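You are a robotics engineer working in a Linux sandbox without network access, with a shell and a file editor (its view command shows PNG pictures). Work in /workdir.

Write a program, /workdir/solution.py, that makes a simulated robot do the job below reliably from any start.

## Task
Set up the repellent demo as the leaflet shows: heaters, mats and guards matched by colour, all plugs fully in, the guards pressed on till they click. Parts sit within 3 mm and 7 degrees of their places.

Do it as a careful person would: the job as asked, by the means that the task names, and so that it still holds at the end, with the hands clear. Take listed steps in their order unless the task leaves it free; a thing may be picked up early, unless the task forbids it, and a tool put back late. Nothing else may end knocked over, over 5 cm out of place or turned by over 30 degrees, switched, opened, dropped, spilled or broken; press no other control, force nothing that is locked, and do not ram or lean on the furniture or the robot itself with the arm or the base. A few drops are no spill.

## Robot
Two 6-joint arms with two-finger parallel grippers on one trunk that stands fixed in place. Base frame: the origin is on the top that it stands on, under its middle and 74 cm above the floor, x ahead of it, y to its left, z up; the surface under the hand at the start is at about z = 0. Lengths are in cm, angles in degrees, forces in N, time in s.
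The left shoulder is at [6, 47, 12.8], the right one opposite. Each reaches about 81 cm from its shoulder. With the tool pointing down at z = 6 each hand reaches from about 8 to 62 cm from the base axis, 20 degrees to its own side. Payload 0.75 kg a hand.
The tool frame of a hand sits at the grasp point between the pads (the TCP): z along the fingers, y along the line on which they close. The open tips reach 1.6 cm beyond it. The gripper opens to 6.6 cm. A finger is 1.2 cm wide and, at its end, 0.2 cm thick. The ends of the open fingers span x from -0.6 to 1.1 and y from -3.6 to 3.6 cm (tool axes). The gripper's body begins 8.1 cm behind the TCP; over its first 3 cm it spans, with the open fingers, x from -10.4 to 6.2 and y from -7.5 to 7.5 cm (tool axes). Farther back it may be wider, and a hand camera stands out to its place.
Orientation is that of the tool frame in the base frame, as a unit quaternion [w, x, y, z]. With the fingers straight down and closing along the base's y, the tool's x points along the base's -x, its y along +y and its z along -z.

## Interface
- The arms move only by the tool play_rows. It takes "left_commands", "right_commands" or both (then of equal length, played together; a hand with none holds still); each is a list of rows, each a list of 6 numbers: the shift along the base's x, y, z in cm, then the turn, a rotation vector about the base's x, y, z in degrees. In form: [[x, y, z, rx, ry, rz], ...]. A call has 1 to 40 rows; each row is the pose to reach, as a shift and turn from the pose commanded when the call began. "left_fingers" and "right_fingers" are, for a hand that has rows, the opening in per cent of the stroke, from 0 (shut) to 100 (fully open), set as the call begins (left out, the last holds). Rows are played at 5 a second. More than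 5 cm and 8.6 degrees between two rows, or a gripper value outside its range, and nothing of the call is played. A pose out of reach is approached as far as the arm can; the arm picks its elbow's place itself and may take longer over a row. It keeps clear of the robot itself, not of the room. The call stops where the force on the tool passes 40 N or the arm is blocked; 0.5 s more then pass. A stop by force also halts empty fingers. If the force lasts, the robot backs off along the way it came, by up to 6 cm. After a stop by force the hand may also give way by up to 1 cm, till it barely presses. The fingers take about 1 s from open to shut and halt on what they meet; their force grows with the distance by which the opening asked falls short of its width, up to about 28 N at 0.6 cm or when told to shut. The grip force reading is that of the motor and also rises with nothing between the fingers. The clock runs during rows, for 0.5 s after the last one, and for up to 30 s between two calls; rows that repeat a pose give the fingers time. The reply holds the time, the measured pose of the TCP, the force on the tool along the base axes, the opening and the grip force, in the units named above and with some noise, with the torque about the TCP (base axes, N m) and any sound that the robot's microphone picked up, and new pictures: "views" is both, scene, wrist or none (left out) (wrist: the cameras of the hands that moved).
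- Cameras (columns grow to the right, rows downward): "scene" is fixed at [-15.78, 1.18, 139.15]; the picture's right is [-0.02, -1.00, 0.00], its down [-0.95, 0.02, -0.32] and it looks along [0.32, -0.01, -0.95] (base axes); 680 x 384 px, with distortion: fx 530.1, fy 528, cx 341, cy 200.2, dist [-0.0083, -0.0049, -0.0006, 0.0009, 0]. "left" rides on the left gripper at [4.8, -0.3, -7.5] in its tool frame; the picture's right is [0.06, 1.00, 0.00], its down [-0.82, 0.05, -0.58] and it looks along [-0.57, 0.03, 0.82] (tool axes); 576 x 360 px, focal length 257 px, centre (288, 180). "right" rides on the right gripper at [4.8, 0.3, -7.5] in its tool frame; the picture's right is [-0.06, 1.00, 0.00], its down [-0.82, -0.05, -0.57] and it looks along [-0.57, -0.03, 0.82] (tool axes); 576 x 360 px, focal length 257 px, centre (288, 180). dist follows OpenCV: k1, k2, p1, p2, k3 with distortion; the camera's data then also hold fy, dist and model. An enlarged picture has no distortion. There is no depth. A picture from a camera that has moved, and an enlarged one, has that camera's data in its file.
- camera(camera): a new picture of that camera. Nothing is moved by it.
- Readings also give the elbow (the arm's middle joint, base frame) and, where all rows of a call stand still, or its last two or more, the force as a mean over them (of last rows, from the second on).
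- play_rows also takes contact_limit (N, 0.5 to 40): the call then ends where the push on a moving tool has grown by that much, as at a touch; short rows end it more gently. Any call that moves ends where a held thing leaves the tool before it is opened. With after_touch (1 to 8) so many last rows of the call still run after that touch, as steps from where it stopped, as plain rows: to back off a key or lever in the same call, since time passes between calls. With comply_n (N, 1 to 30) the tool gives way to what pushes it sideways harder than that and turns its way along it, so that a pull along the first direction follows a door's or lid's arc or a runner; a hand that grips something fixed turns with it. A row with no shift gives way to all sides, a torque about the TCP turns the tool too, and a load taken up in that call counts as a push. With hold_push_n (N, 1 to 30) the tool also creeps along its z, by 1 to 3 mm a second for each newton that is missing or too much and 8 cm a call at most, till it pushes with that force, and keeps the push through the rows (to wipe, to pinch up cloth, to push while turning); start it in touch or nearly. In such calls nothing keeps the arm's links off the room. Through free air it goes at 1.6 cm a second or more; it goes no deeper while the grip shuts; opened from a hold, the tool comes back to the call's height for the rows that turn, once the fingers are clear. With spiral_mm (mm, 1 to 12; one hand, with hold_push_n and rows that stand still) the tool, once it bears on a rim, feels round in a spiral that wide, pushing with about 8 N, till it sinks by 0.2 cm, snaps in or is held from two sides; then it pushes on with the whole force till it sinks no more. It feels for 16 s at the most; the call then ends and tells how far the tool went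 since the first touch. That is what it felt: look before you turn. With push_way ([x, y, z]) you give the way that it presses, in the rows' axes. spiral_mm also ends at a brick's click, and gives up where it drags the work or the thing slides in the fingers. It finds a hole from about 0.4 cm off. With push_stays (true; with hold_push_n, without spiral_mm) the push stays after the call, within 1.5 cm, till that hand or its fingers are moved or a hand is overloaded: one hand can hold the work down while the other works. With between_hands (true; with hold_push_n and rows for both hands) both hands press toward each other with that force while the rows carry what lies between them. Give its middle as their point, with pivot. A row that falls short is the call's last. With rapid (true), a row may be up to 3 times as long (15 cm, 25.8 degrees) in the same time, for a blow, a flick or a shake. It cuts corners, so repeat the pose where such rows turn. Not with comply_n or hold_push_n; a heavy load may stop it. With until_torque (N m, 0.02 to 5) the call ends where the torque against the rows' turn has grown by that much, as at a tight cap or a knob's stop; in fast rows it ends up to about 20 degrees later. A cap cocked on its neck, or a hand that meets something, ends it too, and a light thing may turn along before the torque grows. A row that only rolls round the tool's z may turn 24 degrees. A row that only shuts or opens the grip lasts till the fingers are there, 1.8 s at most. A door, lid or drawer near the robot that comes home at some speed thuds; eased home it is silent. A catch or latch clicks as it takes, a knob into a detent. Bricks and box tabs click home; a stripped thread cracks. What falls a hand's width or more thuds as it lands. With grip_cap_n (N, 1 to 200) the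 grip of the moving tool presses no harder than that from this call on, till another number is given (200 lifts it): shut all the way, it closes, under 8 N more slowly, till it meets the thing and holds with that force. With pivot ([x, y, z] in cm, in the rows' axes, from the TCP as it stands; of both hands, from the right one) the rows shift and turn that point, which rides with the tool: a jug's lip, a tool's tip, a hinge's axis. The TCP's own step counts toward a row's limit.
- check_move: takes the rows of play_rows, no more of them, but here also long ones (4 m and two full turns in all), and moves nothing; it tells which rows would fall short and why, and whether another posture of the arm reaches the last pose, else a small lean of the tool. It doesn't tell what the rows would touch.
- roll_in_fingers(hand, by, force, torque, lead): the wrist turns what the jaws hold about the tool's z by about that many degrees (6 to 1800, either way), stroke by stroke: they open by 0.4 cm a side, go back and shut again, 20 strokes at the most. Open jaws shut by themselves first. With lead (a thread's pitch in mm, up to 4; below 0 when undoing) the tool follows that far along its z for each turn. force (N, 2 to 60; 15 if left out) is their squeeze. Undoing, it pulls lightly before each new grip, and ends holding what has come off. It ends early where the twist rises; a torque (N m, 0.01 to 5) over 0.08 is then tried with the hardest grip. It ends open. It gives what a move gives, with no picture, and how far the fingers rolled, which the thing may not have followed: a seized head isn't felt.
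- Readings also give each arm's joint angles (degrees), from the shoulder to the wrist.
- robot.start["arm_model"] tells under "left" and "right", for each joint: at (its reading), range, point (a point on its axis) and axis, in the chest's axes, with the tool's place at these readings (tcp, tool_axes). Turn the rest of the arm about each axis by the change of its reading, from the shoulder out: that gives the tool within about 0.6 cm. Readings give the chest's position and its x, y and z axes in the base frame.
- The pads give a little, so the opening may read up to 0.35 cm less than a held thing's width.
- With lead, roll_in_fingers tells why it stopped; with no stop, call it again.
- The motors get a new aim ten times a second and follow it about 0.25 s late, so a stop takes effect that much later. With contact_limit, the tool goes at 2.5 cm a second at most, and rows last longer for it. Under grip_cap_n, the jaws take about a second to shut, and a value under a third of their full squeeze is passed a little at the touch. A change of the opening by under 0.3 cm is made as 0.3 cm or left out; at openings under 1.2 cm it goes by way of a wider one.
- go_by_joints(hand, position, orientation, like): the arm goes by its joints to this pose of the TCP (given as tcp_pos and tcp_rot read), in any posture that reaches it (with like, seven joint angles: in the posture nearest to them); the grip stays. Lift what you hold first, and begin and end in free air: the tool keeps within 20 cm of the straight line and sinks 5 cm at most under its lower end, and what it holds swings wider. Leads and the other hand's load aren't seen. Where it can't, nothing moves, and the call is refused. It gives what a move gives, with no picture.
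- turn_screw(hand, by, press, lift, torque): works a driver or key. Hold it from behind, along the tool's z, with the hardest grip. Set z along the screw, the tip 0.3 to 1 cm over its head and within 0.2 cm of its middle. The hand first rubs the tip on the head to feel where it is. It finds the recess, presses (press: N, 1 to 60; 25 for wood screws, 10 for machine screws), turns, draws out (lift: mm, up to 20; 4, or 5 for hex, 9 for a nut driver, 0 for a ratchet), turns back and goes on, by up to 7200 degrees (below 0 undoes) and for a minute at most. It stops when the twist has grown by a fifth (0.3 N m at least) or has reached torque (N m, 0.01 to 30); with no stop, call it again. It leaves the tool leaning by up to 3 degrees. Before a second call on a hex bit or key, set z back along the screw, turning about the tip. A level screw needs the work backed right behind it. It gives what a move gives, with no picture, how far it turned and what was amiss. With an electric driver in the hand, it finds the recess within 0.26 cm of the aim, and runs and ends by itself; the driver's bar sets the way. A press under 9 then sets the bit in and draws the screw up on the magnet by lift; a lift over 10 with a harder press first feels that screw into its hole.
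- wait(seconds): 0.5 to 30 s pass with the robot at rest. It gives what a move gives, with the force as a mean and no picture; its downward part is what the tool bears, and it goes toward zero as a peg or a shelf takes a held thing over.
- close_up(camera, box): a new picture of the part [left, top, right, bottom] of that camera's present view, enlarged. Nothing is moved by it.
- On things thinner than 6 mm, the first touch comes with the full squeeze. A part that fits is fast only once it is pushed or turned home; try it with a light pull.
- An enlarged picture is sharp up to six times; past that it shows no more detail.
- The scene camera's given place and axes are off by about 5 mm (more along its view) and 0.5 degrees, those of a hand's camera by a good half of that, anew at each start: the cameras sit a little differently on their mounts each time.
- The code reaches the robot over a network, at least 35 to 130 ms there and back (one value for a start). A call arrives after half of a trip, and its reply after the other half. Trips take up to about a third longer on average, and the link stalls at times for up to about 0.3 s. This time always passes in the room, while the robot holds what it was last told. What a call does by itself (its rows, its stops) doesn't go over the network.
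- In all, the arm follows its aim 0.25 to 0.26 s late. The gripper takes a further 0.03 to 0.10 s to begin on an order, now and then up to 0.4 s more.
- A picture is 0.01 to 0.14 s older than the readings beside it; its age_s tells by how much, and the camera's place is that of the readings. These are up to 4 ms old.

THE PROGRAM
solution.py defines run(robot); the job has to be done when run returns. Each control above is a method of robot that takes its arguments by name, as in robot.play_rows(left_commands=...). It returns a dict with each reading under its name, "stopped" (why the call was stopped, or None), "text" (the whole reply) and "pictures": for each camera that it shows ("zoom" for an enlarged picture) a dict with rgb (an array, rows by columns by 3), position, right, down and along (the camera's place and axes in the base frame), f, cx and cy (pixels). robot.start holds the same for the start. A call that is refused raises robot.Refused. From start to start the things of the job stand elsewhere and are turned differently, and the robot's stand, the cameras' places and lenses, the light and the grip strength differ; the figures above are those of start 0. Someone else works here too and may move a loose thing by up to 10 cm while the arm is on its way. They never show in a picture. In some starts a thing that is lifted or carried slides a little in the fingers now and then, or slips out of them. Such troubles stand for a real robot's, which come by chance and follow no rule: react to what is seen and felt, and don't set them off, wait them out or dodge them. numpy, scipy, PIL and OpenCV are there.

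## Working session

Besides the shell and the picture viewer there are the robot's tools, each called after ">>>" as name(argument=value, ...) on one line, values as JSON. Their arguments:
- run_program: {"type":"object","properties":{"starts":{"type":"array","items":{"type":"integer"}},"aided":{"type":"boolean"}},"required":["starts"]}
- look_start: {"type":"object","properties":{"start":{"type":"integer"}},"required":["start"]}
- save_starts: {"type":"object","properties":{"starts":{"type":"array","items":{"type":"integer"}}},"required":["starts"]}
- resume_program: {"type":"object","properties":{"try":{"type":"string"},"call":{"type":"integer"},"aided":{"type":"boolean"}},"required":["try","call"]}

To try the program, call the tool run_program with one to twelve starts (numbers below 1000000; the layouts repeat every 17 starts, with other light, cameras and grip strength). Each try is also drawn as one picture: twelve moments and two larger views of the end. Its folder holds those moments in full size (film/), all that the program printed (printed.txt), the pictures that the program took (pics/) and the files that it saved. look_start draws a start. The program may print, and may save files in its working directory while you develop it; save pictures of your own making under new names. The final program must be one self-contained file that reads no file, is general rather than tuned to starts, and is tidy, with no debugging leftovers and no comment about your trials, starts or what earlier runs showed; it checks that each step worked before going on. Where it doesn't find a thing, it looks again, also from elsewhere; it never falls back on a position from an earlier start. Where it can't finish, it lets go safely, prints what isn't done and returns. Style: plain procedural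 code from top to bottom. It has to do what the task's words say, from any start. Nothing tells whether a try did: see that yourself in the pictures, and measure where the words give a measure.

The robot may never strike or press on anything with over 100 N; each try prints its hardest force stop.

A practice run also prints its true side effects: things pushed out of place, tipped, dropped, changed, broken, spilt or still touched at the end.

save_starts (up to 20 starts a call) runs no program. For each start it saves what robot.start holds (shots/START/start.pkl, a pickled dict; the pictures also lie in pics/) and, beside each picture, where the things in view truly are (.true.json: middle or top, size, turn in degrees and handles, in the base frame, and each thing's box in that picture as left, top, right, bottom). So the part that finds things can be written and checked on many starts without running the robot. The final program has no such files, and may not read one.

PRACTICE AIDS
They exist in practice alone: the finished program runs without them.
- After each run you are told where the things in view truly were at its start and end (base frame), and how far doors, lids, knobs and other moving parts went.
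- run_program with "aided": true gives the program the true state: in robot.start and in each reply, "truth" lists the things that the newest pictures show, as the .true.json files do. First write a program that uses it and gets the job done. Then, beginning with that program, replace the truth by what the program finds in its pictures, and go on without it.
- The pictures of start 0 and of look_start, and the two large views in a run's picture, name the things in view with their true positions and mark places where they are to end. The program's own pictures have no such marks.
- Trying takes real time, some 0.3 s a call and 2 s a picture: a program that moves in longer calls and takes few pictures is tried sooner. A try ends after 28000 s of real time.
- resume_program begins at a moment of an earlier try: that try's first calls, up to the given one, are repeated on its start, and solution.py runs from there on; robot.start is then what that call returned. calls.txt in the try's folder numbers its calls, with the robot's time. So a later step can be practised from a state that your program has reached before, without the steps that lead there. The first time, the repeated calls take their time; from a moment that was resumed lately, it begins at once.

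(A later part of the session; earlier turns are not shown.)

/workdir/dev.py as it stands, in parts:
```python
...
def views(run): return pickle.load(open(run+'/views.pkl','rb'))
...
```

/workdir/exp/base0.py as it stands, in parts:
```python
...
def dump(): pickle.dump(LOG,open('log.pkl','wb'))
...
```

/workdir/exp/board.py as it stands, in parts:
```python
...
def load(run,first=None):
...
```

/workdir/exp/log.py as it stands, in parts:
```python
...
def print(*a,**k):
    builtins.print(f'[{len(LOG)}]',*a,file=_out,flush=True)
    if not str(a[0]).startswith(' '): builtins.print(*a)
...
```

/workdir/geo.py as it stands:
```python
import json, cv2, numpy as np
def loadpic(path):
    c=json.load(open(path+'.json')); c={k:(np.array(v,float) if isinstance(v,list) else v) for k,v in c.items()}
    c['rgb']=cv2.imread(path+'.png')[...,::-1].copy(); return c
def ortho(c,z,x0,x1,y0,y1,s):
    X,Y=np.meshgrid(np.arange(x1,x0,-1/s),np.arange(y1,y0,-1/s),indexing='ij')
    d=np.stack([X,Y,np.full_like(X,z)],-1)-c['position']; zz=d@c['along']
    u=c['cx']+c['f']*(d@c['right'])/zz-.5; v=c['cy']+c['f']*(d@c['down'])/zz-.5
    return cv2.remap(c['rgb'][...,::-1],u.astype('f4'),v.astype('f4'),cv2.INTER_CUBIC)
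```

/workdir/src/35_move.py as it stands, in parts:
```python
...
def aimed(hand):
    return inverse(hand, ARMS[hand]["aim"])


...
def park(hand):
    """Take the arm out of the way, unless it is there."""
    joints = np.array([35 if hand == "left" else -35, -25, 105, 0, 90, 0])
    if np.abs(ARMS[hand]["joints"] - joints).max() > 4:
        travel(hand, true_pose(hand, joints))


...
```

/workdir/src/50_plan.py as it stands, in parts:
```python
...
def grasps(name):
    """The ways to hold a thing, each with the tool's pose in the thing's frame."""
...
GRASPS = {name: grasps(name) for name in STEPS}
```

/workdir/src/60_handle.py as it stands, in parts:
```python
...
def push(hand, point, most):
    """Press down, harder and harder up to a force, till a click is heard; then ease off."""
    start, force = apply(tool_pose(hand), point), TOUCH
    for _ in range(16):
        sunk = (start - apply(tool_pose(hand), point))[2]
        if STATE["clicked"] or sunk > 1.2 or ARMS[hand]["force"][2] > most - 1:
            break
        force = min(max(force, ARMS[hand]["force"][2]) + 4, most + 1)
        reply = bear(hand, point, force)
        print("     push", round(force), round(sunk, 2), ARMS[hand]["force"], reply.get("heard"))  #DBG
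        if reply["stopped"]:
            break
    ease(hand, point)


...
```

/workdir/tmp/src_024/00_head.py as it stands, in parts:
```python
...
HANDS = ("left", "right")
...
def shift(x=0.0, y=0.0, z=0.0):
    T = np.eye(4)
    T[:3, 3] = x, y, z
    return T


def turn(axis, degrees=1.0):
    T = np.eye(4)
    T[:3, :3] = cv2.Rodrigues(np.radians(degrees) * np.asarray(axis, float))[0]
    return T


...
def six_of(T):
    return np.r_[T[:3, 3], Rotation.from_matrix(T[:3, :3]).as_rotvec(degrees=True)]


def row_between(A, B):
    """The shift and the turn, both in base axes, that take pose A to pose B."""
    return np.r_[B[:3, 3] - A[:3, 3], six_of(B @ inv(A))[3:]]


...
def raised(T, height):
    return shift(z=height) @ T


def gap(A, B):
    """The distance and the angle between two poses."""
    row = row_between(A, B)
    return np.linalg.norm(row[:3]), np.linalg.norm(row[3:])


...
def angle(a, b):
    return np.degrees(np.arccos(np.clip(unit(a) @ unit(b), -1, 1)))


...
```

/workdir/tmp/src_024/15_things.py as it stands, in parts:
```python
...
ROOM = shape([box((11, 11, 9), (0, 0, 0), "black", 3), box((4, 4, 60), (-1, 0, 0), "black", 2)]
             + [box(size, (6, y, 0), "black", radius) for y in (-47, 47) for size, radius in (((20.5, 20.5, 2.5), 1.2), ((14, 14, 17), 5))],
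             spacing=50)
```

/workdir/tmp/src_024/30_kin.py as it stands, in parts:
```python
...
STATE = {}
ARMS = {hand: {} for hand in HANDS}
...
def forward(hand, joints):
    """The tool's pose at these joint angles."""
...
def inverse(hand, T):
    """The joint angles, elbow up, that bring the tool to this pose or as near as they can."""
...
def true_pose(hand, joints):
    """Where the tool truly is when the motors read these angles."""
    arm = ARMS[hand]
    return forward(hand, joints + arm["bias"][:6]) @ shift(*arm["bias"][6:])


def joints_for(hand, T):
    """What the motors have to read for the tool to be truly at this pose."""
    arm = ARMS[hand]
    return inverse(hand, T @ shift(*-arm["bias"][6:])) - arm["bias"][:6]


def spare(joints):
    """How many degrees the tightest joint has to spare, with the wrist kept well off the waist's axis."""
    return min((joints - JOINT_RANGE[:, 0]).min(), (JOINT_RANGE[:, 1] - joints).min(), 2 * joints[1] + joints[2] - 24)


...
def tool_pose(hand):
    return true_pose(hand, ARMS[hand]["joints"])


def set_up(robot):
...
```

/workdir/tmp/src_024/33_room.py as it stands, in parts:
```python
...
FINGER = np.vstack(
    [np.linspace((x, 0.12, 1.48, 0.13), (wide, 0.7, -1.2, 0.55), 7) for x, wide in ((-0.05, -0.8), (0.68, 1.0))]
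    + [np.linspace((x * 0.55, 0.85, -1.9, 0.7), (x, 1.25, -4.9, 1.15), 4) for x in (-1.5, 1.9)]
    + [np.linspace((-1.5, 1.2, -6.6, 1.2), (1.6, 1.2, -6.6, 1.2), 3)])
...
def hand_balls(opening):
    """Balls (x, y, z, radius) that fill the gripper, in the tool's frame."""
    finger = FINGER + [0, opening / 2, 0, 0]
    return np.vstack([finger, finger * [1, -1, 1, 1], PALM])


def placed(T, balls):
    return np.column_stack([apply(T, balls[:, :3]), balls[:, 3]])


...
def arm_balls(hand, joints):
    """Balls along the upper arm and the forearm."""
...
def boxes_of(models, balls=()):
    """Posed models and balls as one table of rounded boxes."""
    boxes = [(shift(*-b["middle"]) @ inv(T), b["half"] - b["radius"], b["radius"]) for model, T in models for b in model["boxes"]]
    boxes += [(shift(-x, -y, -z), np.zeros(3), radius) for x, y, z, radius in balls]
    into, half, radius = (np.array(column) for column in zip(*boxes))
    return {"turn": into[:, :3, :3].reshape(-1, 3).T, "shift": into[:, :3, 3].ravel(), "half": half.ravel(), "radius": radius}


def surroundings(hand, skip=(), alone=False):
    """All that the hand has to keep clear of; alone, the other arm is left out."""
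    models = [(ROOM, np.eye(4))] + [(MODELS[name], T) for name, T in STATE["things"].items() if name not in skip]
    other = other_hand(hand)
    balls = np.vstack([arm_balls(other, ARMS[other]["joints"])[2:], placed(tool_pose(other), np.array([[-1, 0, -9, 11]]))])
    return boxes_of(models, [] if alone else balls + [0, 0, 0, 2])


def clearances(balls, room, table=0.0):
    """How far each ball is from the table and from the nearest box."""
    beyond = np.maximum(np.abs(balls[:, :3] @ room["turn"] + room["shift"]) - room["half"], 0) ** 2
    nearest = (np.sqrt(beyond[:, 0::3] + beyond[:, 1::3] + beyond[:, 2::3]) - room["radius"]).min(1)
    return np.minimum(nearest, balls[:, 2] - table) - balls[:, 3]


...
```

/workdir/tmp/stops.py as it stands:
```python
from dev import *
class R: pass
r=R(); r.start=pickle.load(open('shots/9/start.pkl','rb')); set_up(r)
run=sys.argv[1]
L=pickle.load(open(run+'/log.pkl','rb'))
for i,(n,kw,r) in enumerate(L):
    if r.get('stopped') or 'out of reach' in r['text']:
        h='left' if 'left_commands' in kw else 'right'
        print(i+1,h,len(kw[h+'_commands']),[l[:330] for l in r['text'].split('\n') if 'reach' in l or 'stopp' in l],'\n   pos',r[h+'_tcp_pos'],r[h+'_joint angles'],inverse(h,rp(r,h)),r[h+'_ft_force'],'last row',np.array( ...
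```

View /workdir/tmp/a.png

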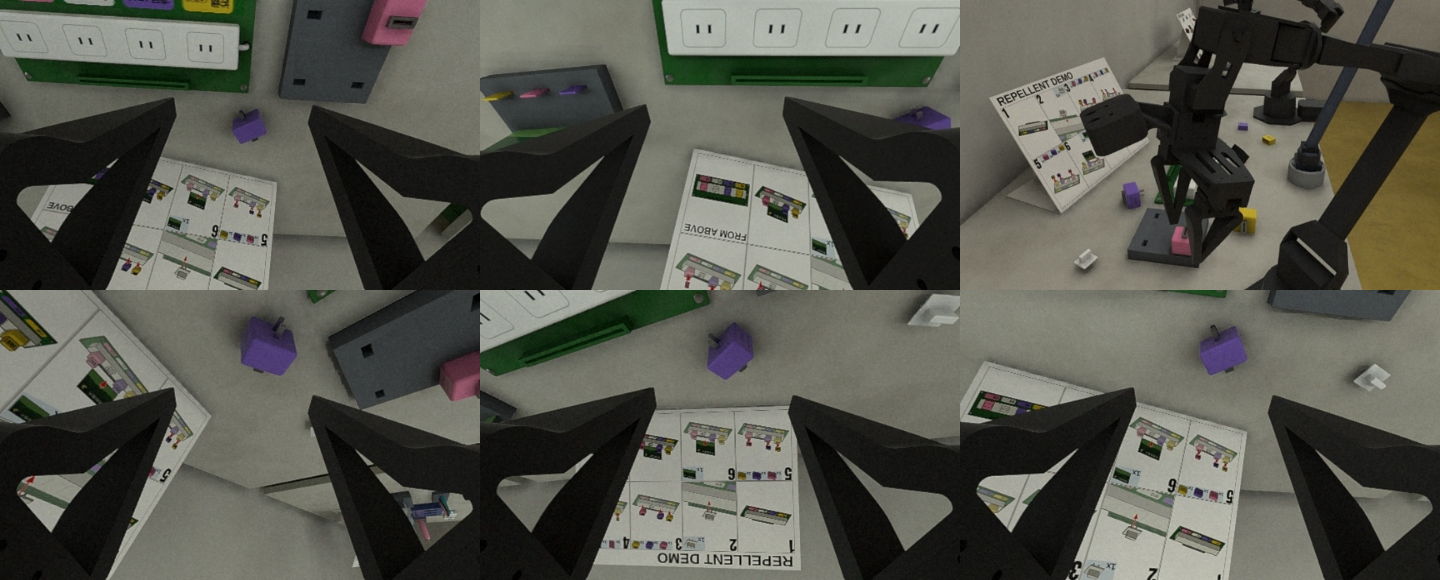

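```bash
cd /workdir; ./py - <<'E'
from dev import *
L=pickle.load(open('runs/026_start55/log.pkl','rb'))
for k in range(340,354):
    n,kw,r=L[k]
    print(k,n,[ (h,np.array(kw[h+'_commands'][-1]).round(1)) for h in HANDS if h+'_commands' in kw],kw.get('left_fingers'),r.get('left_tcp_pos'),r.get('left_ft_force'),r.get('left_gripper_width'),r.get('heard'))
from collections import Counter
for run in sorted(glob.glob('runs/02[56]_*')):
    L=pickle.load(open(run+'/log.pkl','rb')); V=views(run)
    p=V[2]['pic']
    print(run[5:],np.array(p['position']).round(),np.array(p['along']).round(2),round(p['f']),dict(Counter(r['heard'] for n,kw,r in L if r.get('heard'))))
E
```

```text
340 close_up [] None None None None None
341 play_rows [('left', array([-0.3,  0.4, -0.9,  1.2,  0. , -0.6]))] None [27.03, -4.6, 5.83] [-0.3, 0.7, 14.0] 5.11 None
342 play_rows [('left', array([-0.2,  0.4, -0.9,  1.2, -0. , -0.3]))] None [27.03, -4.54, 5.84] [2.9, -4.9, 14.4] 5.11 None
343 play_rows [('left', array([ 0. ,  0.4, -0.9,  1.2, -0.1, -0. ]))] None [27.06, -4.54, 5.73] [3.3, -11.7, 16.8] 5.11 snap
344 play_rows [('left', array([ 0.3, -0.7,  1.4, -2. ,  0. ,  0.7]))] None [27.06, -4.55, 5.72] [-2.1, 6.0, 20.5] 5.11 None
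345 play_rows [('left', array([ 0.1, -0.3,  0.9, -1.2,  0. ,  0.2]))] None [27.05, -4.56, 5.73] [-2.2, 4.3, 14.5] 5.11 None
346 play_rows [('left', array([ 0. , -0.3,  1. , -1.3,  0.1,  0.1]))] None [27.04, -4.57, 5.72] [-3.3, 8.5, 5.8] 5.11 None
347 play_rows [('left', array([-0.1, -0.1,  0.4, -0.4,  0. , -0.1]))] None [27.04, -4.57, 5.72] [-1.9, 8.4, 8.7] 5.11 None
348 play_rows [('left', array([ 0.2, -0.2,  0.8, -1. , -0. ,  0.2]))] None [27.03, -4.58, 5.73] [-1.9, 2.6, 1.2] 5.11 None
349 play_rows [('left', array([0., 0., 0., 0., 0., 0.]))] 96.96969696969697 [27.02, -4.69, 5.93] [-0.9, 2.6, 0.4] 6.4 pop
350 play_rows [('left', array([ 0.2,  1.3,  4. , -0.5, -0.3,  0.5]))] None [27.12, -3.79, 8.88] [4.1, -6.2, -3.2] 6.4 None
351 play_rows [('right', array([-14.5, -47.7,   3.5,   9.6,  -9.7, 167.9]))] None [27.12, -3.68, 8.96] [3.0, -5.0, -3.1] 6.4 None
352 play_rows [('left', array([-10.8,  27. ,   7.3,  60.2,  16.2, -34.6]))] None [16.51, 23.08, 17.8] [2.7, -4.4, -0.7] 6.4 None
353 wait [] None [16.5, 23.11, 17.8] [2.9, -5.1, -1.4] 6.4 None
025_start42 [ -25. -148.   84.] [ 0.29  0.86 -0.42] 530 {'snap': 7}
025_start43 [ -0. -10. 112.] [ 0.24  0.12 -0.96] 469 {'snap': 7}
025_start44 [-10. -17. 142.] [ 0.26  0.19 -0.95] 530 {'snap': 8, 'pop': 1}
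025_start45 [  2.  12. 105.] [ 0.29 -0.18 -0.94] 501 {'snap': 7}
025_start46 [  1. -16. 108.] [ 0.31  0.13 -0.94] 471 {'snap': 7}
025_start47 [-15. -14. 116.] [ 0.37  0.05 -0.93] 490 {'snap': 8, 'pop': 1}
026_start48 [-1. 80. 44.] [ 0.33 -0.85 -0.4 ] 530 {'snap': 7}
026_start49 [  5.  -3. 110.] [ 0.22  0.03 -0.97] 530 {'snap': 7}
026_start50 [ -5. -13. 110.] [ 0.24  0.17 -0.96] 444 {'snap': 7}
026_start51 [ -6. -22. 140.] [ 0.22  0.19 -0.96] 530 {'snap': 7}
026_start52 [ 2. 89. 70.] [ 0.3  -0.73 -0.62] 426 {'snap': 7}
026_start53 [  3. -28. 108.] [ 0.32  0.18 -0.93] 419 {'snap': 7}
026_start54 [ -2.  -7. 146.] [ 0.2  -0.   -0.98] 530 {'snap': 7}
026_start55 [ -3.   2. 115.] [ 0.17 -0.01 -0.99] 453 {'snap': 5, 'pop': 1}
026_start56 [15. 87. 51.] [ 0.15 -0.88 -0.45] 486 {}
026_start57 [ 10. -21. 108.] [ 0.15  0.21 -0.97] 435 {'snap': 7}
026_start58 [ 11.  -3. 109.] [ 0.16  0.03 -0.99] 429 {'snap': 7}
026_start59 [ -9. -10. 145.] [ 0.28  0.06 -0.96] 530 {'snap': 7}
```

>>> save_starts(starts=[56,100,101,102,103,104,105,106,107,108,109,110,111,112,113,114,115,116,117,118])

```text
shots/56: start.pkl, pics/000_scene.true.json, pics/000_right.true.json, pics/000_left.true.json
shots/100: start.pkl, pics/000_scene.true.json, pics/000_right.true.json, pics/000_left.true.json
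shots/101: start.pkl, pics/000_scene.true.json, pics/000_right.true.json, pics/000_left.true.json
shots/102: start.pkl, pics/000_scene.true.json, pics/000_right.true.json, pics/000_left.true.json
shots/103: start.pkl, pics/000_scene.true.json, pics/000_right.true.json, pics/000_left.true.json
shots/104: start.pkl, pics/000_scene.true.json, pics/000_right.true.json, pics/000_left.true.json
shots/105: start.pkl, pics/000_scene.true.json, pics/000_right.true.json, pics/000_left.true.json
shots/106: start.pkl, pics/000_scene.true.json, pics/000_right.true.json, pics/000_left.true.json
shots/107: start.pkl, pics/000_scene.true.json, pics/000_right.true.json, pics/000_left.true.json
shots/108: start.pkl, pics/000_scene.true.json, pics/000_right.true.json, pics/000_left.true.json
shots/109: start.pkl, pics/000_scene.true.json, pics/000_right.true.json, pics/000_left.true.json
shots/110: start.pkl, pics/000_scene.true.json, pics/000_right.true.json, pics/000_left.true.json
shots/111: start.pkl, pics/000_scene.true.json, pics/000_right.true.json, pics/000_left.true.json
shots/112: start.pkl, pics/000_scene.true.json, pics/000_right.true.json, pics/000_left.true.json
shots/113: start.pkl, pics/000_scene.true.json, pics/000_right.true.json, pics/000_left.true.json
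shots/114: start.pkl, pics/000_scene.true.json, pics/000_right.true.json, pics/000_left.true.json
shots/115: start.pkl, pics/000_scene.true.json, pics/000_right.true.json, pics/000_left.true.json
shots/116: start.pkl, pics/000_scene.true.json, pics/000_right.true.json, pics/000_left.true.json
shots/117: start.pkl, pics/000_scene.true.json, pics/000_right.true.json, pics/000_left.true.json
shots/118: start.pkl, pics/000_scene.true.json, pics/000_right.true.json, pics/000_left.true.json
```

```bash
cd /workdir; tail -32 runs/026_start55/trace.txt | cut -c1-150 | head -12; cat > tmp/h.py <<'E'
from dev import *
class R: pass
def load(run,call):
    r=R(); r.start=pickle.load(open('shots/9/start.pkl','rb')); set_up(r)
    S,lens,scene=pickle.load(open(run+'/snap.pkl','rb'))
    arms,st=S[min(call,len(S)-1)]
    for h in HANDS: ARMS[h].update(arms[h]); ARMS[h]['lens']=lens[h]
    STATE.update(st); STATE['scene']=scene
E
cat > tmp/t16.py <<'E'
exec(open('tmp/h.py').read())
load('runs/026_start55',int(sys.argv[1]))
name='iris guard'; P=STATE['things'][name]; print(six_of(P),P[:3,2],{k:six_of(v).round() for k,v in STATE['things'].items() if k in('mat holder','card','rose guard')})
hand='right'; room=surroundings(hand,[name],alone=True); rows=[]
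for g in GRASPS[name]:
    T=P@g['pose']
    if T[2,2]>-.45: continue
    balls=hand_balls(g['opening']); balls[2*len(FINGER):,3]+=.3
    sl=[];cl=[];own=[]
    for pose in (T,T@shift(z=-3.5),raised(T,3.5)):
        q=joints_for(hand,pose); sl.append(spare(q))
        links=arm_balls(hand,q); tool=placed(true_pose(hand,q),balls)
        o=np.linalg.norm(tool[:,None,:3]-links[:5,:3],axis=2)-tool[:,3:]-links[:5,3]
        cl.append(clearances(np.vstack([tool,links[6:]]),room).min()); own.append(min(o.min(),3*(o[:,0].min()-5.2)))
    rows.append((min(min(sl)/5,min(cl),min(own)),g['width'],g['tilt'],angle(T[:3,2],-Z),min(sl),min(cl),min(own),joints_for(hand,T)))
for r in sorted(rows,key=lambda r:-r[0])[:14]: print(np.array(r[:7]),r[7].round())
E
./py tmp/t16.py 760
```

```text
[683]      lower [-0.01 -0.02 -1.21 -0.56 -0.09 -0.13] [-0.1  0.9  2.5]
[684]      lower [-0.   -0.03 -1.07 -0.56 -0.09 -0.13] [-0.5  0.1  3.1]
[685]      lower [ 0.    0.11 -0.8  -0.4  -0.08  0.05] [0.8 1.8 3. ]
[686]      lower [ 0.01  0.05 -0.67 -0.36 -0.08 -0.06] [-0.3 -1.6  2.5]
[687]      lower [-0.    0.03 -0.61 -0.62  0.03 -0.06] [1.2 2.4 2.7]
[688]      lower [ 0.    0.05 -0.45 -0.61 -0.08 -0.07] [0.8 1.3 2.9]
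[689]      lower [ 0.02  0.04 -0.28 -0.51 -0.07 -0.03] [0.3 0.5 2.7]
[690]      lower [ 0.03  0.03 -0.16 -0.51 -0.07 -0.03] [-0.8  1.5  2.9]
[691]      lower [-0.    0.   -0.11 -0.57  0.03 -0.19] [-0.2  1.   5.5]
[692]      lower [-0.03 -0.01 -0.11 -0.58  0.14 -0.19] [-2.1 -0.3  5.8]
[693]      lower [-0.04 -0.03 -0.08 -0.56  0.66 -0.31] [-1.9  1.6 10.3]
[695]     host 124 0.7 125 [-0.14 -0.09 -0.08  0.19  0.06 -0.12]
[ 19.75 -48.19   0.81 -75.33 -57.93  58.37] [-0.97  0.26  0.01] {'mat holder': array([  33.,  -46.,    0.,   -0.,    0., -107.]), 'card': array([  36.,  -47.,    0.,   -0.,    0., -107.]), 'rose guard': array([ 15., -20.,   1.,  81., -43., -45.])}
[-0.81  2.9  90.   60.01  1.45 -0.8  -0.81] [ 44.  27. 134. -25.  75. 167.]
[ -1.72   3.6  125.    35.43  31.35  -1.72   3.74] [-10.  14. 132.   5.  68.   0.]
[ -1.77   3.6  120.    30.43  28.78  -1.77   0.92] [ -9.   9. 134.   5.  65.   1.]
[ -1.8    3.6  130.    40.43  33.86  -1.8    6.54] [-10.  18. 129.   6.  72.  -0.]
[ -1.8    3.6  135.    45.43  36.3   -1.8    7.18] [-10.  22. 127.   6.  75.  -0.]
[ -1.9    3.6  115.    25.43  26.15  -1.29  -1.9 ] [ -9.   5. 137.   5.  62.   1.]
[-1.94  2.9  90.   55.01 28.24 -1.94 -1.53] [ 43.  24. 135. -24.  72. -15.]
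[-2.18  2.9  90.   55.01  3.42 -0.72 -2.18] [ 43.  22. 136. -25.  73. 165.]
[ -2.36   3.6  130.    40.43 -11.82   0.24   0.9 ] [ -10.   16.  130.    6.   72. -180.]
[ -2.43   3.6  135.    45.43 -12.16   0.02   4.42] [ -10.   20.  128.    6.   76. -180.]
[ -2.49   3.6  140.    50.43 -12.46  -1.79   4.91] [ -10.   25.  125.    6.   79. -180.]
[ -2.6    3.6  140.    50.43  35.57  -2.6    7.67] [-10.  26. 124.   6.  78.  -1.]
[-2.98  2.9  90.   50.01 26.43 -0.71 -2.98] [ 42.  20. 137. -24.  69. -17.]
[ -2.99   3.6  125.    35.43 -11.4    0.25  -2.99] [  -9.   12.  133.    6.   69. -179.]
```

```bash
cd /workdir; for s in 48 54 58; do ./py tmp/stops.py runs/026_start$s | cut -c1-420; grep -B3 "Trouble" runs/026_start$s/trace.txt | grep -v lower | cut -c1-140; done
```

```text
166 left 4 ["left hand out of reach, approached as far as the arm can: row 3 (row 3: the arm would meet the robot's body; short by 0.5 cm and 0.0 degrees)"] 
   pos [15.45, 24.12, 7.78] [93.4, -26.4, 0.0, 157.0, -58.8, 39.2, -85.8] [-93.43 -15.16 145.79  58.93  39.16  85.51] [-2.3, -0.5, 4.9] last row [ 1.76 -1.31 -4.22  3.97 -0.04  0.49]
[161]   inspect lemon heater [55, 56] 0.86 [19.59 21.54  1.18] tilt 34
[161]  plan lemon heater left width 4.4 tilt 5 final True 1.9 call 161
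[165]    confirm 57 0.93 [ 0.09 -0.05  0.19  0.17  0.06  0.21]
[166] Trouble: the left arm was stopped: out of reach.
805 right 2 ["right hand out of reach, approached as far as the arm can: row 1 (row 1: the arm would meet the robot's body; short by 0.5 cm and 0.0 degrees)"] 
   pos [11.04, -33.48, 3.83] [63.8, -14.7, 0.0, 147.7, 4.6, 63.9, 26.5] [ 63.82  -3.55 136.48   4.6   63.82  26.59] [1.5, 0.6, 4.9] last row [-0.58 -0.24 -1.65  0.09  0.47 -0.19]
823 right 2 ["right hand out of reach, approached as far as the arm can: row 1 (row 1: the arm would meet the robot's body; short by 0.4 cm and 0.0 degrees)"] 
   pos [10.98, -33.45, 3.83] [63.7, -14.6, 0.0, 147.5, 5.0, 64.1, 26.4] [ 63.74  -3.34 136.37   4.88  63.98  26.56] [1.0, -0.4, 5.0] last row [-0.45 -0.4  -1.67  0.19  0.23 -0.17]
841 right 2 ["right hand out of reach, approached as far as the arm can: row 2 (row 2: the arm would meet the robot's body; short by 0.7 cm and 0.0 degrees)"] 
   pos [9.67, -32.74, 3.47] [93.5, -10.1, 0.0, 146.8, -14.4, 65.6, -21.5] [ 93.52   1.15 135.59 -14.45  65.59 -21.29] [-0.4, 1.7, 3.4] last row [ 0.29 -0.53 -1.68 -0.11  0.02 -0.27]
859 right 2 ["right hand out of reach, approached as far as the arm can: row 2 (row 2: the arm would meet the robot's body; short by 0.6 cm and 0.0 degrees)"] 
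   pos [9.72, -32.72, 3.44] [93.4, -10.4, 0.0, 147.0, -14.6, 65.2, -21.7] [ 93.34   0.82 135.83 -14.53  65.15 -21.65] [-1.2, 1.5, 4.0] last row [ 0.27 -0.5  -1.62 -0.2   0.18  0.17]
[796]  plan iris guard right width 3.6 tilt 75 final False 11.0 call 796
[800]    confirm 128 0.99 [-0.    0.15  0.03 -0.08  0.01 -0.25]
[803]    confirm 129 0.98 [ 0.02 -0.03  0.04 -0.01 -0.02  0.03]
[805] Trouble: the right arm was stopped: out of reach.
--
[814]  plan iris guard right width 3.6 tilt 75 final False 13.1 call 814
[818]    confirm 132 0.99 [ 0.05  0.1   0.05 -0.08  0.03 -0.03]
[821]    confirm 133 0.96 [-0.   -0.01  0.03 -0.06  0.01  0.02]
[823] Trouble: the right arm was stopped: out of reach.
--
[832]  plan iris guard right width 2.9 tilt 90 final False 14.3 call 832
[836]    confirm 136 0.95 [ 0.04  0.07  0.05 -0.04 -0.05  0.01]
[839]    confirm 137 0.97 [-0.01  0.01  0.01 -0.08 -0.06 -0.02]
[841] Trouble: the right arm was stopped: out of reach.
--
[850]  plan iris guard right width 2.9 tilt 90 final False 16.4 call 850
[854]    confirm 140 0.95 [ 0.05  0.06  0.07  0.01 -0.   -0.06]
[857]    confirm 141 0.96 [-0.   -0.    0.01 -0.2  -0.05  0.04]
[859] Trouble: the right arm was stopped: out of reach.
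693 right 4 ['stopped in row 3 (right hand): the force on the tool passed its limit at 53 N (the readings are from after the stop); the commanded pose is now the measured one'] 
   pos [31.46, -39.92, 8.33] [8.3, 6.0, 0.0, 115.9, 9.7, 83.2, 8.9] [  8.3   17.17 104.71   9.65  83.09   9.01] [-6.2, -1.7, -1.3] last row [-2.2  -0.65 -4.17 -2.36  1.04 -3.97]
707 right 3 ['stopped in row 3 (right hand): the force on the tool passed its limit at 53 N (the readings are from after the stop); the commanded pose is now the measured one'] 
   pos [31.35, -40.0, 8.02] [8.3, 5.8, 0.0, 116.7, 9.5, 82.1, 8.6] [  8.28  16.92 105.55   9.5   81.97   8.56] [-5.3, -1.0, -1.7] last row [-2.07 -0.3  -3.87 -0.12  1.5  -3.87]
[315]   inspect rose heater [71, 72] 0.85 [16.75 23.92  1.98] tilt 90
[315]  plan rose heater left width 5.2 tilt 125 final False 8.3 call 315
[319]    confirm 73 0.08 [-0.01  0.02  0.01  0.   -0.    0.01]
[319] Trouble: the rose heater is not where it was.
--
[688]   inspect lemon guard [120, 121] 0.96 [ 24.06 -41.2    0.8 ] tilt 90
[688]  plan lemon guard right width 3.6 tilt 60 final False 8.4 call 688
[692]    confirm 122 0.92 [-0.01  0.06 -0.07 -0.02 -0.08  0.04]
[693] Trouble: the right arm was stopped: stopped in row 3 (right hand): the force on the tool passed its limit at 53 N (the readings are fr
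[702]   inspect lemon guard [123, 124] 0.96 [ 23.96 -41.09   0.81] tilt 90
[702]  plan lemon guard right width 3.6 tilt 60 final False 9.2 call 702
[706]    confirm 125 0.9 [ 0.12 -0.01 -0.06 -0.11 -0.06  0.11]
[707] Trouble: the right arm was stopped: stopped in row 3 (right hand): the force on the tool passed its limit at 53 N (the readings are fr
```

```bash
cd /workdir; cat > tmp/t17.py <<'E'
exec(open('tmp/h.py').read())
load('runs/026_start58',693)
for k,v in STATE['things'].items(): print(k,six_of(v).round(1))
T=tool_pose('right'); print(T.round(2), ARMS['right']['bias'])
b=placed(T,hand_balls(ARMS['right']['opening'])); c=clearances(b,surroundings('right')); i=c.argmin(); print(c.min(),b[i],hand_balls(5)[i])
print(pickle.load(open('shots/9/start.pkl','rb'))['arm_model']['right']['range'])
E
./py tmp/t17.py; grep -n "inspect.*card\|inspect rose heater" runs/026_start58/trace.txt; ls runs/026_start58 runs/026_start58/film | head -30
```

```text
board [ 31.1 -10.2   0.    0.    0.  -89.7]
leaflet [ 53.4   1.   -0.  -22.9  20.  -79.1]
mat holder [ 43.  -43.9  -0.    0.   -0.  102.1]
plug holder [ 33.6  23.6   0.   -0.    0.  -12.9]
card [ 46.4 -43.1   0.4   0.    0.  -78. ]
lemon guard [ 24.  -41.1   0.7  69.6  69.3  69.3]
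iris guard [ 21.  -53.4   0.8  44.2 -98.8 -99.2]
rose guard [ 30.2 -34.6   0.8  85.6  29.2  29.1]
cover [ 31.1 -14.1   4.2   0.    0.   90.3]
lemon heater [31.1  1.5  4.2  0.   0.  90.3]
iris heater [ 31.1  -6.3   4.2   0.    0.  -89.7]
rose heater [ 31.2 -21.9   4.2   0.    0.   90.3]
lemon mat [ 31.1   1.5   6.4   0.    0.  -89.7]
iris mat [ 31.1  -6.3   6.4   0.    0.  -89.7]
rose mat [ 31.2 -21.9   6.4   0.    0.  -89.7]
[[ -0.89  -0.03  -0.46  30.74]
 [ -0.04   1.     0.01 -40.73]
 [  0.46   0.02  -0.89   8.33]
 [  0.     0.     0.     1.  ]] [ 1.91  0.34  0.06 -4.62  1.68 -2.5   0.1   0.03 -0.05]
0.09215780796046547 [ 44.11 -39.24  13.79   1.5 ] [ -9.4   1.2 -11.    1.5]
[[-175.0, 175.0], [-104.0, 70.0], [0.0, 0.0], [2.0, 178.0], [-175.0, 175.0], [-105.0, 126.0], [-175.0, 175.0]]
110:[315]   inspect rose heater [71, 72] 0.85 [16.75 23.92  1.98] tilt 90
114:[327]   inspect rose heater [74, 75] 0.85 [10.98 23.4   2.15] tilt 90
136:[376]   inspect rose heater [78, 79] 0.87 [ 13.41 -11.36   2.14] tilt 90
459:[1028]   inspect card [157, 158] 0.84 [ 46.37 -42.98   0.03] tilt 1
runs/026_start58:
calls.txt
dbg.pkl
film
film.png
log.pkl
pics
printed.txt
snap.pkl
solution.py
trace.txt
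views.pkl

runs/026_start58/film:
00_0s.png
01_39s.png
02_107s.png
03_167s.png
04_262s.png
05_410s.png
06_571s.png
07_881s.png
08_1041s.png
09_1218s.png
10_1499s.png
11_1715s.png
```

```bash
cd /workdir
cat > exp/self.py <<'E'

def main(robot):
    set_up(robot); STATE["things"]["unseen"]=np.eye(4)
    for hand in HANDS: park(hand)
    out=[]; rng=np.random.default_rng(1)
    while len(out)<900:
        hand=HANDS[len(out)%2]; sh=ARMS[hand]["shoulder"]; side=np.sign(sh[1])
        r=rng.uniform(9,27); a=-side*rng.uniform(-40,105)
        p=np.r_[sh[:2]+r*np.array([np.cos(np.radians(a)),np.sin(np.radians(a))]),rng.uniform(1.5,9)]
        T=shift(*p)@turn(Z,rng.uniform(0,360))@turn(Y,180-62*rng.uniform(0,1)**.7)@turn(Z,rng.uniform(0,360))
        q=inverse(hand,T)
        if (q<[-170,-88,26,-170,10,-172]).any() or (q>[170,77,165,170,123,172]).any(): continue
        if placed(T,hand_balls(6.6))[:,2].min()<0: continue
        q0=aimed(hand); mid=np.r_[q[0],10,85,q[3:]]
        qs=np.vstack([np.linspace(q0,mid,5)[1:],mid+(q-mid)*np.linspace(0,1,31)[1:,None]**.6])
        try: rep=robot.check_move(**{hand+"_commands":[row_between(ARMS[hand]["aim"],forward(hand,j)).tolist() for j in qs]})["text"]
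        except robot.Refused as e: rep="REFUSED "+str(e)
        out.append((hand,qs,rep))
    pickle.dump(out,open("self.pkl","wb"))
E
./build exp/self.py
```

```text
1861 solution.py
```

>>> run_program(starts=[0])

```text
start 0: the program ran to its end; ended at 109 s after 902 calls; force stops 0; side effects: none; picture: runs/028_start0/film.png
truly, at the start (base frame, cm): lemon repellent mat middle [35.2, -37.6, 3.3], turned -80.0 degrees; iris repellent mat middle [33.3, -26.8, 3.3], turned -80.0 degrees; rose repellent mat middle [34.2, -32.2, 3.3], turned -80.0 degrees; scent card middle [40.5, -31.1, 6.7], turned -80.0 degrees; lemon heater middle [19.9, 18.0, 2.2], turned -177.0 degrees; lemon guard middle [24.7, -22.5, 0.9], turned -27.0 degrees; iris heater middle [48.1, 21.8, 2.2], turned -177.0 degrees; iris guard middle [6.6, -28.7, 0.9], turned 64.0 degrees; rose heater middle [21.5, 35.7, 2.2], turned 20.0 degrees; rose guard middle [7.5, -18.0, 0.9], turned -10.0 degrees; socket cover middle [46.9, -3.3, 1.8], turned -2.0 degrees; plug holder middle [32.0, 30.0, 1.2], turned -90.0 degrees; mat holder middle [37.0, -31.7, 1.3], turned -80.0 degrees; leaflet middle [64.9, -3.6, 13.3], turned -92.0 degrees
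truly, at the end (base frame, cm): lemon repellent mat middle [35.2, -37.6, 3.3], turned -80.0 degrees; iris repellent mat middle [33.3, -26.8, 3.3], turned -80.0 degrees; rose repellent mat middle [34.2, -32.2, 3.3], turned -80.0 degrees; scent card middle [40.5, -31.1, 6.7], turned -80.0 degrees; lemon heater middle [19.9, 18.0, 2.2], turned -177.0 degrees; lemon guard middle [24.7, -22.5, 0.9], turned -27.0 degrees; iris heater middle [48.1, 21.8, 2.2], turned -177.0 degrees; iris guard middle [6.6, -28.7, 0.9], turned 64.0 degrees; rose heater middle [21.5, 35.7, 2.2], turned 20.0 degrees; rose guard middle [7.5, -18.0, 0.9], turned -10.0 degrees; socket cover middle [46.9, -3.3, 1.8], turned -2.0 degrees; mat holder middle [37.0, -31.7, 1.3], turned -80.0 degrees; plug holder middle [32.0, 30.0, 1.2], turned -90.0 degrees
```

```bash
cd /workdir; ./py - <<'E'
from dev import *
import re
from collections import Counter
O=pickle.load(open('runs/028_start0/self.pkl','rb'))
c=Counter(re.sub(r'[-\d.]+','#',t)[:260] for h,q,t in O)
for k,v in c.most_common(7): print(v,repr(k))
print(next(t for h,q,t in O if 'body' in t)[:900])
print(Counter(m for h,q,t in O for m in set(re.findall(r'row \d+: ([^;]*);',t))))
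E
```

```text
442 'every row is in reach'
36 'left hand would fall short: row #, #, #, #, #, #, #, #, #, #, #, #, #, #, #, #, #, #, #, #, #, #, #, #, #, #, #, #, #, #, # (row #: joint # at its end (# is at the shoulder); short by # cm and # degrees; another posture of the arm reaches the last pose)'
31 'right hand would fall short: row #, #, #, #, #, #, #, #, #, #, #, #, #, #, #, #, #, #, #, #, #, #, #, #, #, #, #, #, #, #, # (row #: joint # at its end (# is at the shoulder); short by # cm and # degrees; another posture of the arm reaches the last pose)'
17 "right hand would fall short: row # (row #: the arm would meet the robot's body; short by # cm and # degrees; no clear posture reaches the last pose from here; it does with the tool turned by [#, #, #] degrees about the base axes)"
16 "right hand would fall short: row #, #, #, #, #, #, # (row #: the arm would meet the robot's body; short by # cm and # degrees; no clear posture reaches the last pose from here)"
16 'left hand would fall short: row #, #, #, #, #, #, #, #, #, #, #, #, #, #, #, #, #, #, #, #, #, #, #, #, #, #, #, #, #, #, # (row #: joint # at its end (# is at the shoulder); short by # cm and # degrees; no clear posture reaches the last pose from here)'
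15 'left hand would fall short: row #, #, #, #, #, #, #, #, #, #, #, #, #, #, #, #, #, #, #, #, #, #, #, #, #, #, #, #, #, #, # (row #: joint # at its end (# is at the shoulder); short by # cm and # degrees; no clear posture reaches the last pose from here; it doe'
left hand would fall short: row 33, 34 (row 33: the arm would meet the robot's body; short by 0.6 cm and 1.0 degrees; no clear posture reaches the last pose from here; it does with the tool turned by [14.0, 5.0, -3.0] degrees about the base axes)
Counter({"the arm would meet the robot's body": 277, 'joint 6 at its end (1 is at the shoulder)': 170, 'joint 5 at its end (1 is at the shoulder)': 6, 'the arm is stretched': 5})
```

```bash
cd /workdir; cat > tmp/t18.py <<'E'
exec(open('tmp/h.py').read())
import re
r=R(); r.start=pickle.load(open('shots/0/start.pkl','rb')); set_up(r)
O=pickle.load(open('runs/028_start0/self.pkl','rb'))
B=[];F=[]
for h,qs,t in O:
    m=re.search(r"\(row (\d+): the arm would meet the robot's body; short by ([\d.]+)",t)
    if m and int(m[1])>5: B.append((h,qs[int(m[1])-2],qs[int(m[1])-1],float(m[2])))
    elif 'every row' in t: F.append((h,qs[-1]))
pickle.dump((B,F),open('tmp/self.pkl','wb'))
room=boxes_of([(ROOM,np.eye(4))]); balls=hand_balls(6.6)
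def parts(h,q):
    links=arm_balls(h,q); tool=placed(forward(h,q),balls)
    own=np.linalg.norm(tool[:,None,:3]-links[:5,:3],axis=2)-tool[:,3:]-links[:5,3]
    c=clearances(np.vstack([tool,links[6:]]),room,-99)
    return c.min(),own.min(),own[:,0].min(),c.argmin(),own[:,0].argmin()
if __name__=='__main__':
    P=np.array([parts(h,a) for h,a,b,s in B]); Q=np.array([parts(h,q) for h,q in F])
    cur=lambda P: np.minimum(np.minimum(P[:,0],P[:,1]),3*(P[:,2]-5.2))
    print(len(B),len(F),'last ok row: my clearance pct',np.percentile(cur(P),[0,10,50,75,90,97,100]),'feasible ends',np.percentile(cur(Q),[0,3,10,25,50]))
    for k in np.argsort(-cur(P))[:25]:
        h,a,b,s=B[k]; T=forward(h,a); d=T[:3,3]-ARMS[h]['shoulder']
        print(P[k].round(1),a.round(),'r',np.hypot(*d[:2]).round(1),'z',T[2,3].round(1),s)
E
./py tmp/t18.py
```

```text
266 442 last ok row: my clearance pct [-22.6  -14.99  -4.17   1.09   2.78   3.95   4.45] feasible ends [-16.75 -11.4   -4.27   3.     5.75]
[4.5 5.2 6.7 3.  6. ] [-110.   -0.  126.   12.   86. -167.] r 14.4 z 9.2 0.5
[ 4.4  7.   7.  25.  34. ] [ 77.  17. 122.  11.  89.  67.] r 15.0 z 6.3 0.3
[ 4.4  7.7  7.7  7.  10. ] [-17.  12. 123. -19.  92.  -2.] r 15.5 z 8.7 0.4
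[ 4.1  6.6  6.6 32.  44. ] [ 99.   6. 126.   0.  82.  40.] r 14.1 z 6.4 0.5
[ 4.1  7.1  7.1 32.  43. ] [ -6.  11. 125. -18.  85. 116.] r 15.7 z 6.8 0.8
[ 4.1  7.2  7.2 32.  35. ] [-27.  15. 122.  11.  88.  46.] r 15.2 z 6.4 0.7
[ 4.1  5.6  6.6  6.  15. ] [-126.    5.  127.   20.   85. -165.] r 15.0 z 8.0 0.7
[4.  6.6 6.6 7.  7. ] [-79.  19. 120. -14.  95. -18.] r 14.5 z 7.9 0.6
[ 3.9 18.1 23.8 50.  19. ] [110.  15.  89. -26.  94. -33.] r 32.8 z 17.9 1.2
[ 3.8  7.5  7.5  7.  39. ] [-33.  11. 123.  -9.  83. 104.] r 15.7 z 6.1 0.5
[ 3.8  7.2  7.2 32.  34. ] [ 60.   9. 124.  -1.  87.  29.] r 13.9 z 7.2 0.8
[ 3.8  6.5  6.5 32.  41. ] [  9.   1. 129.   2.  74.  88.] r 15.3 z 5.9 0.6
[ 3.7  6.4  6.9 25.  46. ] [-13.   9. 129.  25.  88. -15.] r 14.7 z 8.1 0.7
[ 3.6  6.4  6.4  7.  32. ] [ 85.   9. 125.  -8.  93.  19.] r 12.1 z 8.7 0.8
[ 3.6  6.4  6.4  7.  43. ] [ 58.   7. 126. -16.  84.  89.] r 15.2 z 7.5 0.8
[ 3.5  6.   6.4 67.  58. ] [-152.    2.  149.   72.   53. -165.] r 23.1 z 4.4 1.1
[ 3.4  7.5  7.5  7.  14. ] [-29.  14. 123.  -2.  82. -93.] r 15.3 z 5.0 1.0
[ 3.3  6.9  6.9 32.  40. ] [ 13.  12. 126. -17.  84. 153.] r 14.8 z 6.2 0.6
[ 3.2  6.7  6.7 25.  46. ] [ 22.   5. 128.  13.  78.  43.] r 15.7 z 6.2 0.6
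[ 3.2  7.4  7.4 25.  44. ] [ 22.  13. 124.   4.  80.  54.] r 15.2 z 4.9 0.9
[ 3.   6.4  6.4  7.  21. ] [-14.   9. 130.  11.  76. -53.] r 13.7 z 4.3 0.8
[ 3.4  5.8  6.2 59.  59. ] [-46. -16. 149. -16.  20.  92.] r 22.9 z 4.2 0.4
[ 2.9  7.   7.1 32.  42. ] [ 52.  19. 128. -29.  84. 151.] r 16.1 z 5.2 0.6
[ 3.2  6.2  6.2 25.  59. ] [-36.  -2. 132.  15.  68.  50.] r 16.8 z 5.6 0.3
[ 3.3  6.2  6.2 27.  30. ] [ 51.  22. 124.  17.  89.  74.] r 13.8 z 5.4 0.4
```

```bash
cd /workdir; cat > tmp/t19.py <<'E'
exec(open('tmp/h.py').read())
r=R(); r.start=pickle.load(open('shots/0/start.pkl','rb')); set_up(r)
B,F=pickle.load(open('tmp/self.pkl','rb'))
def prep(h,q):
    T=shift(*-ARMS[h]['shoulder'])@forward(h,q); l=np.radians(q[1]); w=np.radians(q[0])
    return T,np.array([np.sin(l)*np.cos(w),np.sin(l)*np.sin(w),np.cos(l)]),turn(Z,q[0])[:3,:3]
bd=[]
for h,a,b,s in B:
    if b[2]<100: continue
    d=gap(forward(h,a),forward(h,b))[0]; bd.append(prep(h,b+(a-b)*min(s/d,1.)))
fe=[prep(h,q) for h,q in F]
TB,UB,WB=map(np.array,zip(*bd)); TF,UF,WF=map(np.array,zip(*fe))
def dist(x,T,U,W,detail=False):
    s=x[:28].reshape(7,4); b=x[28:]
    pts=np.vstack([s[:,:3],s[:,:3]*[1,-1,1]]); rad=np.r_[s[:,3],s[:,3]]
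    P=np.einsum('nij,kj->nki',T[:,:3,:3],pts)+T[:,None,:3,3]
    d1=np.linalg.norm(P-np.clip(P[...,2:],b[0],b[1])*Z,axis=2)
    t=np.clip((P*U[:,None]).sum(2),0,30)[...,None]; d2=np.linalg.norm(P-t*U[:,None],axis=2)-b[2]
    e=np.maximum(np.abs(P-[b[6],0,-12.8])-[b[3],b[4],0],0); d3=np.linalg.norm(e,axis=2)-b[5]
    D=np.stack([d1,d2,d3],2)-rad[None,:,None]
    if detail: return D.reshape(len(T),-1).min(1),D.reshape(len(T),2,7,3).min(1).reshape(len(T),-1).argmin(1)
    return D.reshape(len(T),-1).min(1)
x0=np.array([0,3,0,11, 0,3.5,-4,11.5, 0,5,-9.4,12, -8.5,0,-12,11, 4,0,-9,11, 0,0,-14,13, 0,0,-20,13, -8,0,-3,8,8,-8,0.])
rng=np.random.default_rng(int(sys.argv[1])); best=None
for it in range(25):
    f=lambda x: np.r_[dist(x,TB,UB,WB),np.minimum(dist(x,TF,UF,WF),0),.05*(x-x0)]
    s=least_squares(f,(x0 if best is None or it%2 else best.x)+rng.normal(0,1.2,len(x0)),loss='soft_l1',f_scale=.3,max_nfev=60)
    if best is None or s.cost<best.cost: best=s
x=best.x; print(best.cost); print(x[:28].reshape(7,4),x[28:]); d,k=dist(x,TB,UB,WB,True)
print(np.percentile(d,[0,3,10,50,90,97,100]),np.percentile(dist(x,TF,UF,WF),[0,1,3])); print(np.bincount(k,minlength=21).reshape(7,3))
E
time ./par tmp/t19.py
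```

```text
21.56838772624751
[[  0.69   4.21   1.78  11.6 ]
 [  0.06   3.74  -1.86  13.96]
 [  1.64   4.73  -5.62  13.7 ]
 [ -9.88   2.52 -11.93  12.04]
 [  4.19  -3.25  -8.34  12.21]
 [  0.8   -0.64 -14.19  11.52]
 [ -0.42   4.48  -9.1   15.31]] [ -8.78 -10.13  -6.98   8.6    6.88 -10.54   2.06]
[-1.47 -1.07 -0.64  0.01  0.76  0.96  1.85] [-0.82 -0.3  -0.1 ]
[[ 70   0   0]
 [104   2   0]
 [ 30   3   0]
 [ 12   9   0]
 [ 10   0   0]
 [  0   0   0]
 [ 25   0   0]]
22.956643907885052
[[  0.71   4.2    1.88  11.49]
 [  0.11   3.74  -2.06  14.01]
 [  0.08   3.5   -8.62  16.16]
 [ -9.67  -2.41 -12.    12.12]
 [  2.8   -0.87  -9.19  11.55]
 [  0.24  -0.32 -14.15  12.57]
 [ -0.35  -0.14 -20.82  12.08]] [ -7.86 -10.02  -6.83   7.1    7.73  -9.18  -1.12]
[-1.55 -1.1  -0.69  0.03  0.8   1.01  1.92] [-0.8  -0.32 -0.06]
[[ 67   0   0]
 [114   2   0]
 [ 58   3   0]
 [ 10  11   0]
 [  0   0   0]
 [  0   0   0]
 [  0   0   0]]
real	1m10.768s
user	2m5.711s
sys	0m2.492s
```

```bash
cd /workdir; python3 - <<'E'
s=open('tmp/t19.py').read()
s=s.replace("e=np.maximum(np.abs(P-[b[6],0,-12.8])-[b[3],b[4],0],0); d3=np.linalg.norm(e,axis=2)-b[5]","e=np.maximum(np.abs(P-[b[6],b[8],-12.8])-[b[3],b[4],b[7]],0); d3=np.linalg.norm(e,axis=2)")
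s=s.replace("np.clip(P[...,2:],b[0],b[1])*Z,axis=2)","np.clip(P[...,2:],b[0],b[1])*Z,axis=2)-b[5]")
s=s.replace("x0=np.array([0,3,0,11, 0,3.5,-4,11.5, 0,5,-9.4,12, -8.5,0,-12,11, 4,0,-9,11, 0,0,-14,13, 0,0,-20,13, -8,0,-3,8,8,-8,0.])","x0=np.array([0,4,1,3, 0,4,-3,4, 0,5,-9.4,4, -9.5,0,-12,3, 4,0,-9,3, 0,0,-14,5, 0,0,-20,5, -8,0,4,7,7,5,0.,8,0])")
s=s.replace("T=shift(*-ARMS[h]['shoulder'])@forward(h,q);","q=q*([1]*6 if h=='right' else [-1,1,1,-1,1,-1]); h='right'; T=shift(*-ARMS[h]['shoulder'])@forward(h,q);")
open('tmp/t19.py','w').write(s)
E
time ./par tmp/t19.py
```

```text
0.22595072489756268
[[  1.58   4.36   2.89   0.  ]
 [ -0.51   3.48  -3.86   0.  ]
 [ -0.12   5.02  -8.76   0.  ]
 [-10.05   1.09 -11.75   0.  ]
 [  4.98  -0.75  -8.97   0.  ]
 [ -0.34   1.13 -13.46   0.  ]
 [  0.76  -0.   -22.45   2.27]] [-7.34  0.18  3.09 11.44 12.5   4.    1.81 13.98 -0.02]
[-0.   -0.   -0.   -0.   -0.   -0.    0.01] [-0. -0. -0.]
[[  0   0 151]
 [  0   0   9]
 [  0   0  64]
 [  0   0  18]
 [  0   0  20]
 [  0   0   2]
 [  0   0   1]]
0.22809219019781116
[[  0.1    2.94   0.53   0.  ]
 [  0.35   6.74  -1.56   0.  ]
 [ -1.41   5.19  -9.38   0.  ]
 [-10.28  -1.37 -13.75   0.  ]
 [  4.16  -1.7   -9.35   0.  ]
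 [ -0.22   0.17 -13.57   0.01]
 [  0.68   0.   -21.24   2.62]] [-8.51 -1.64  4.93 12.65 11.03  4.3   2.12 13.01  2.07]
[-0.04 -0.   -0.   -0.   -0.    0.    0.02] [-0.01 -0.   -0.  ]
[[  0   0  11]
 [  0   3 173]
 [  0   0  37]
 [  0   4   7]
 [  0   0  28]
 [  0   0   1]
 [  0   0   1]]
real	1m29.871s
user	2m45.993s
sys	0m1.245s
```

```bash
cd /workdir; python3 - <<'E'
s=open('tmp/t19.py').read()
s=s.replace("e=np.maximum(np.abs(P-[b[6],b[8],-12.8])-[b[3],b[4],b[7]],0); d3=np.linalg.norm(e,axis=2)","e=np.abs(P-[b[6],b[8],-12.8])-[b[3],b[4],b[7]]; d3=np.linalg.norm(np.maximum(e,0),axis=2)+np.minimum(e.max(2),0)")
s=s.replace("range(25)","range(16)")
open('tmp/t19.py','w').write(s)
E
time ./par tmp/t19.py
```

```text
16.988150230725154
[[  0.46   3.79   1.38   6.08]
 [  0.13   3.72  -1.88   7.73]
 [  0.25  -3.84  -8.29   9.82]
 [ -9.49  -2.15 -12.18   6.44]
 [  4.     0.    -9.     3.  ]
 [ -0.    -0.   -14.     5.  ]
 [ -0.    -0.   -20.     5.  ]] [-8.   -9.42 -0.92  5.84  3.39  5.43 -0.7   5.61 -0.15]
[-1.98 -0.88 -0.58  0.03  0.57  0.95  1.4 ] [-0.88 -0.08  0.14]
[[31  0 48]
 [19  2 72]
 [27  5 38]
 [ 6 12  5]
 [ 0  0  0]
 [ 0  0  0]
 [ 0  0  0]]
15.254437207776668
[[  0.28   3.59   0.21   6.02]
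 [ -2.32   6.71  -1.86   3.69]
 [  1.74   5.06  -4.35   6.02]
 [ -9.55   2.17 -12.2    5.5 ]
 [  5.55   1.15  -8.11   3.93]
 [ -0.12   3.81  -9.26   8.98]
 [ -0.19   0.14 -19.58   4.14]] [-8.01 -9.53 -0.02  7.21  3.95  6.39 -1.31  5.94 -0.1 ]
[-1.72 -0.88 -0.52  0.    0.58  0.99  1.42] [-0.83 -0.12  0.12]
[[43  0 81]
 [ 8  1 14]
 [13  5 37]
 [ 6 12  5]
 [ 4  0  2]
 [15  1 18]
 [ 0  0  0]]
real	0m54.944s
user	1m40.837s
sys	0m2.863s
```

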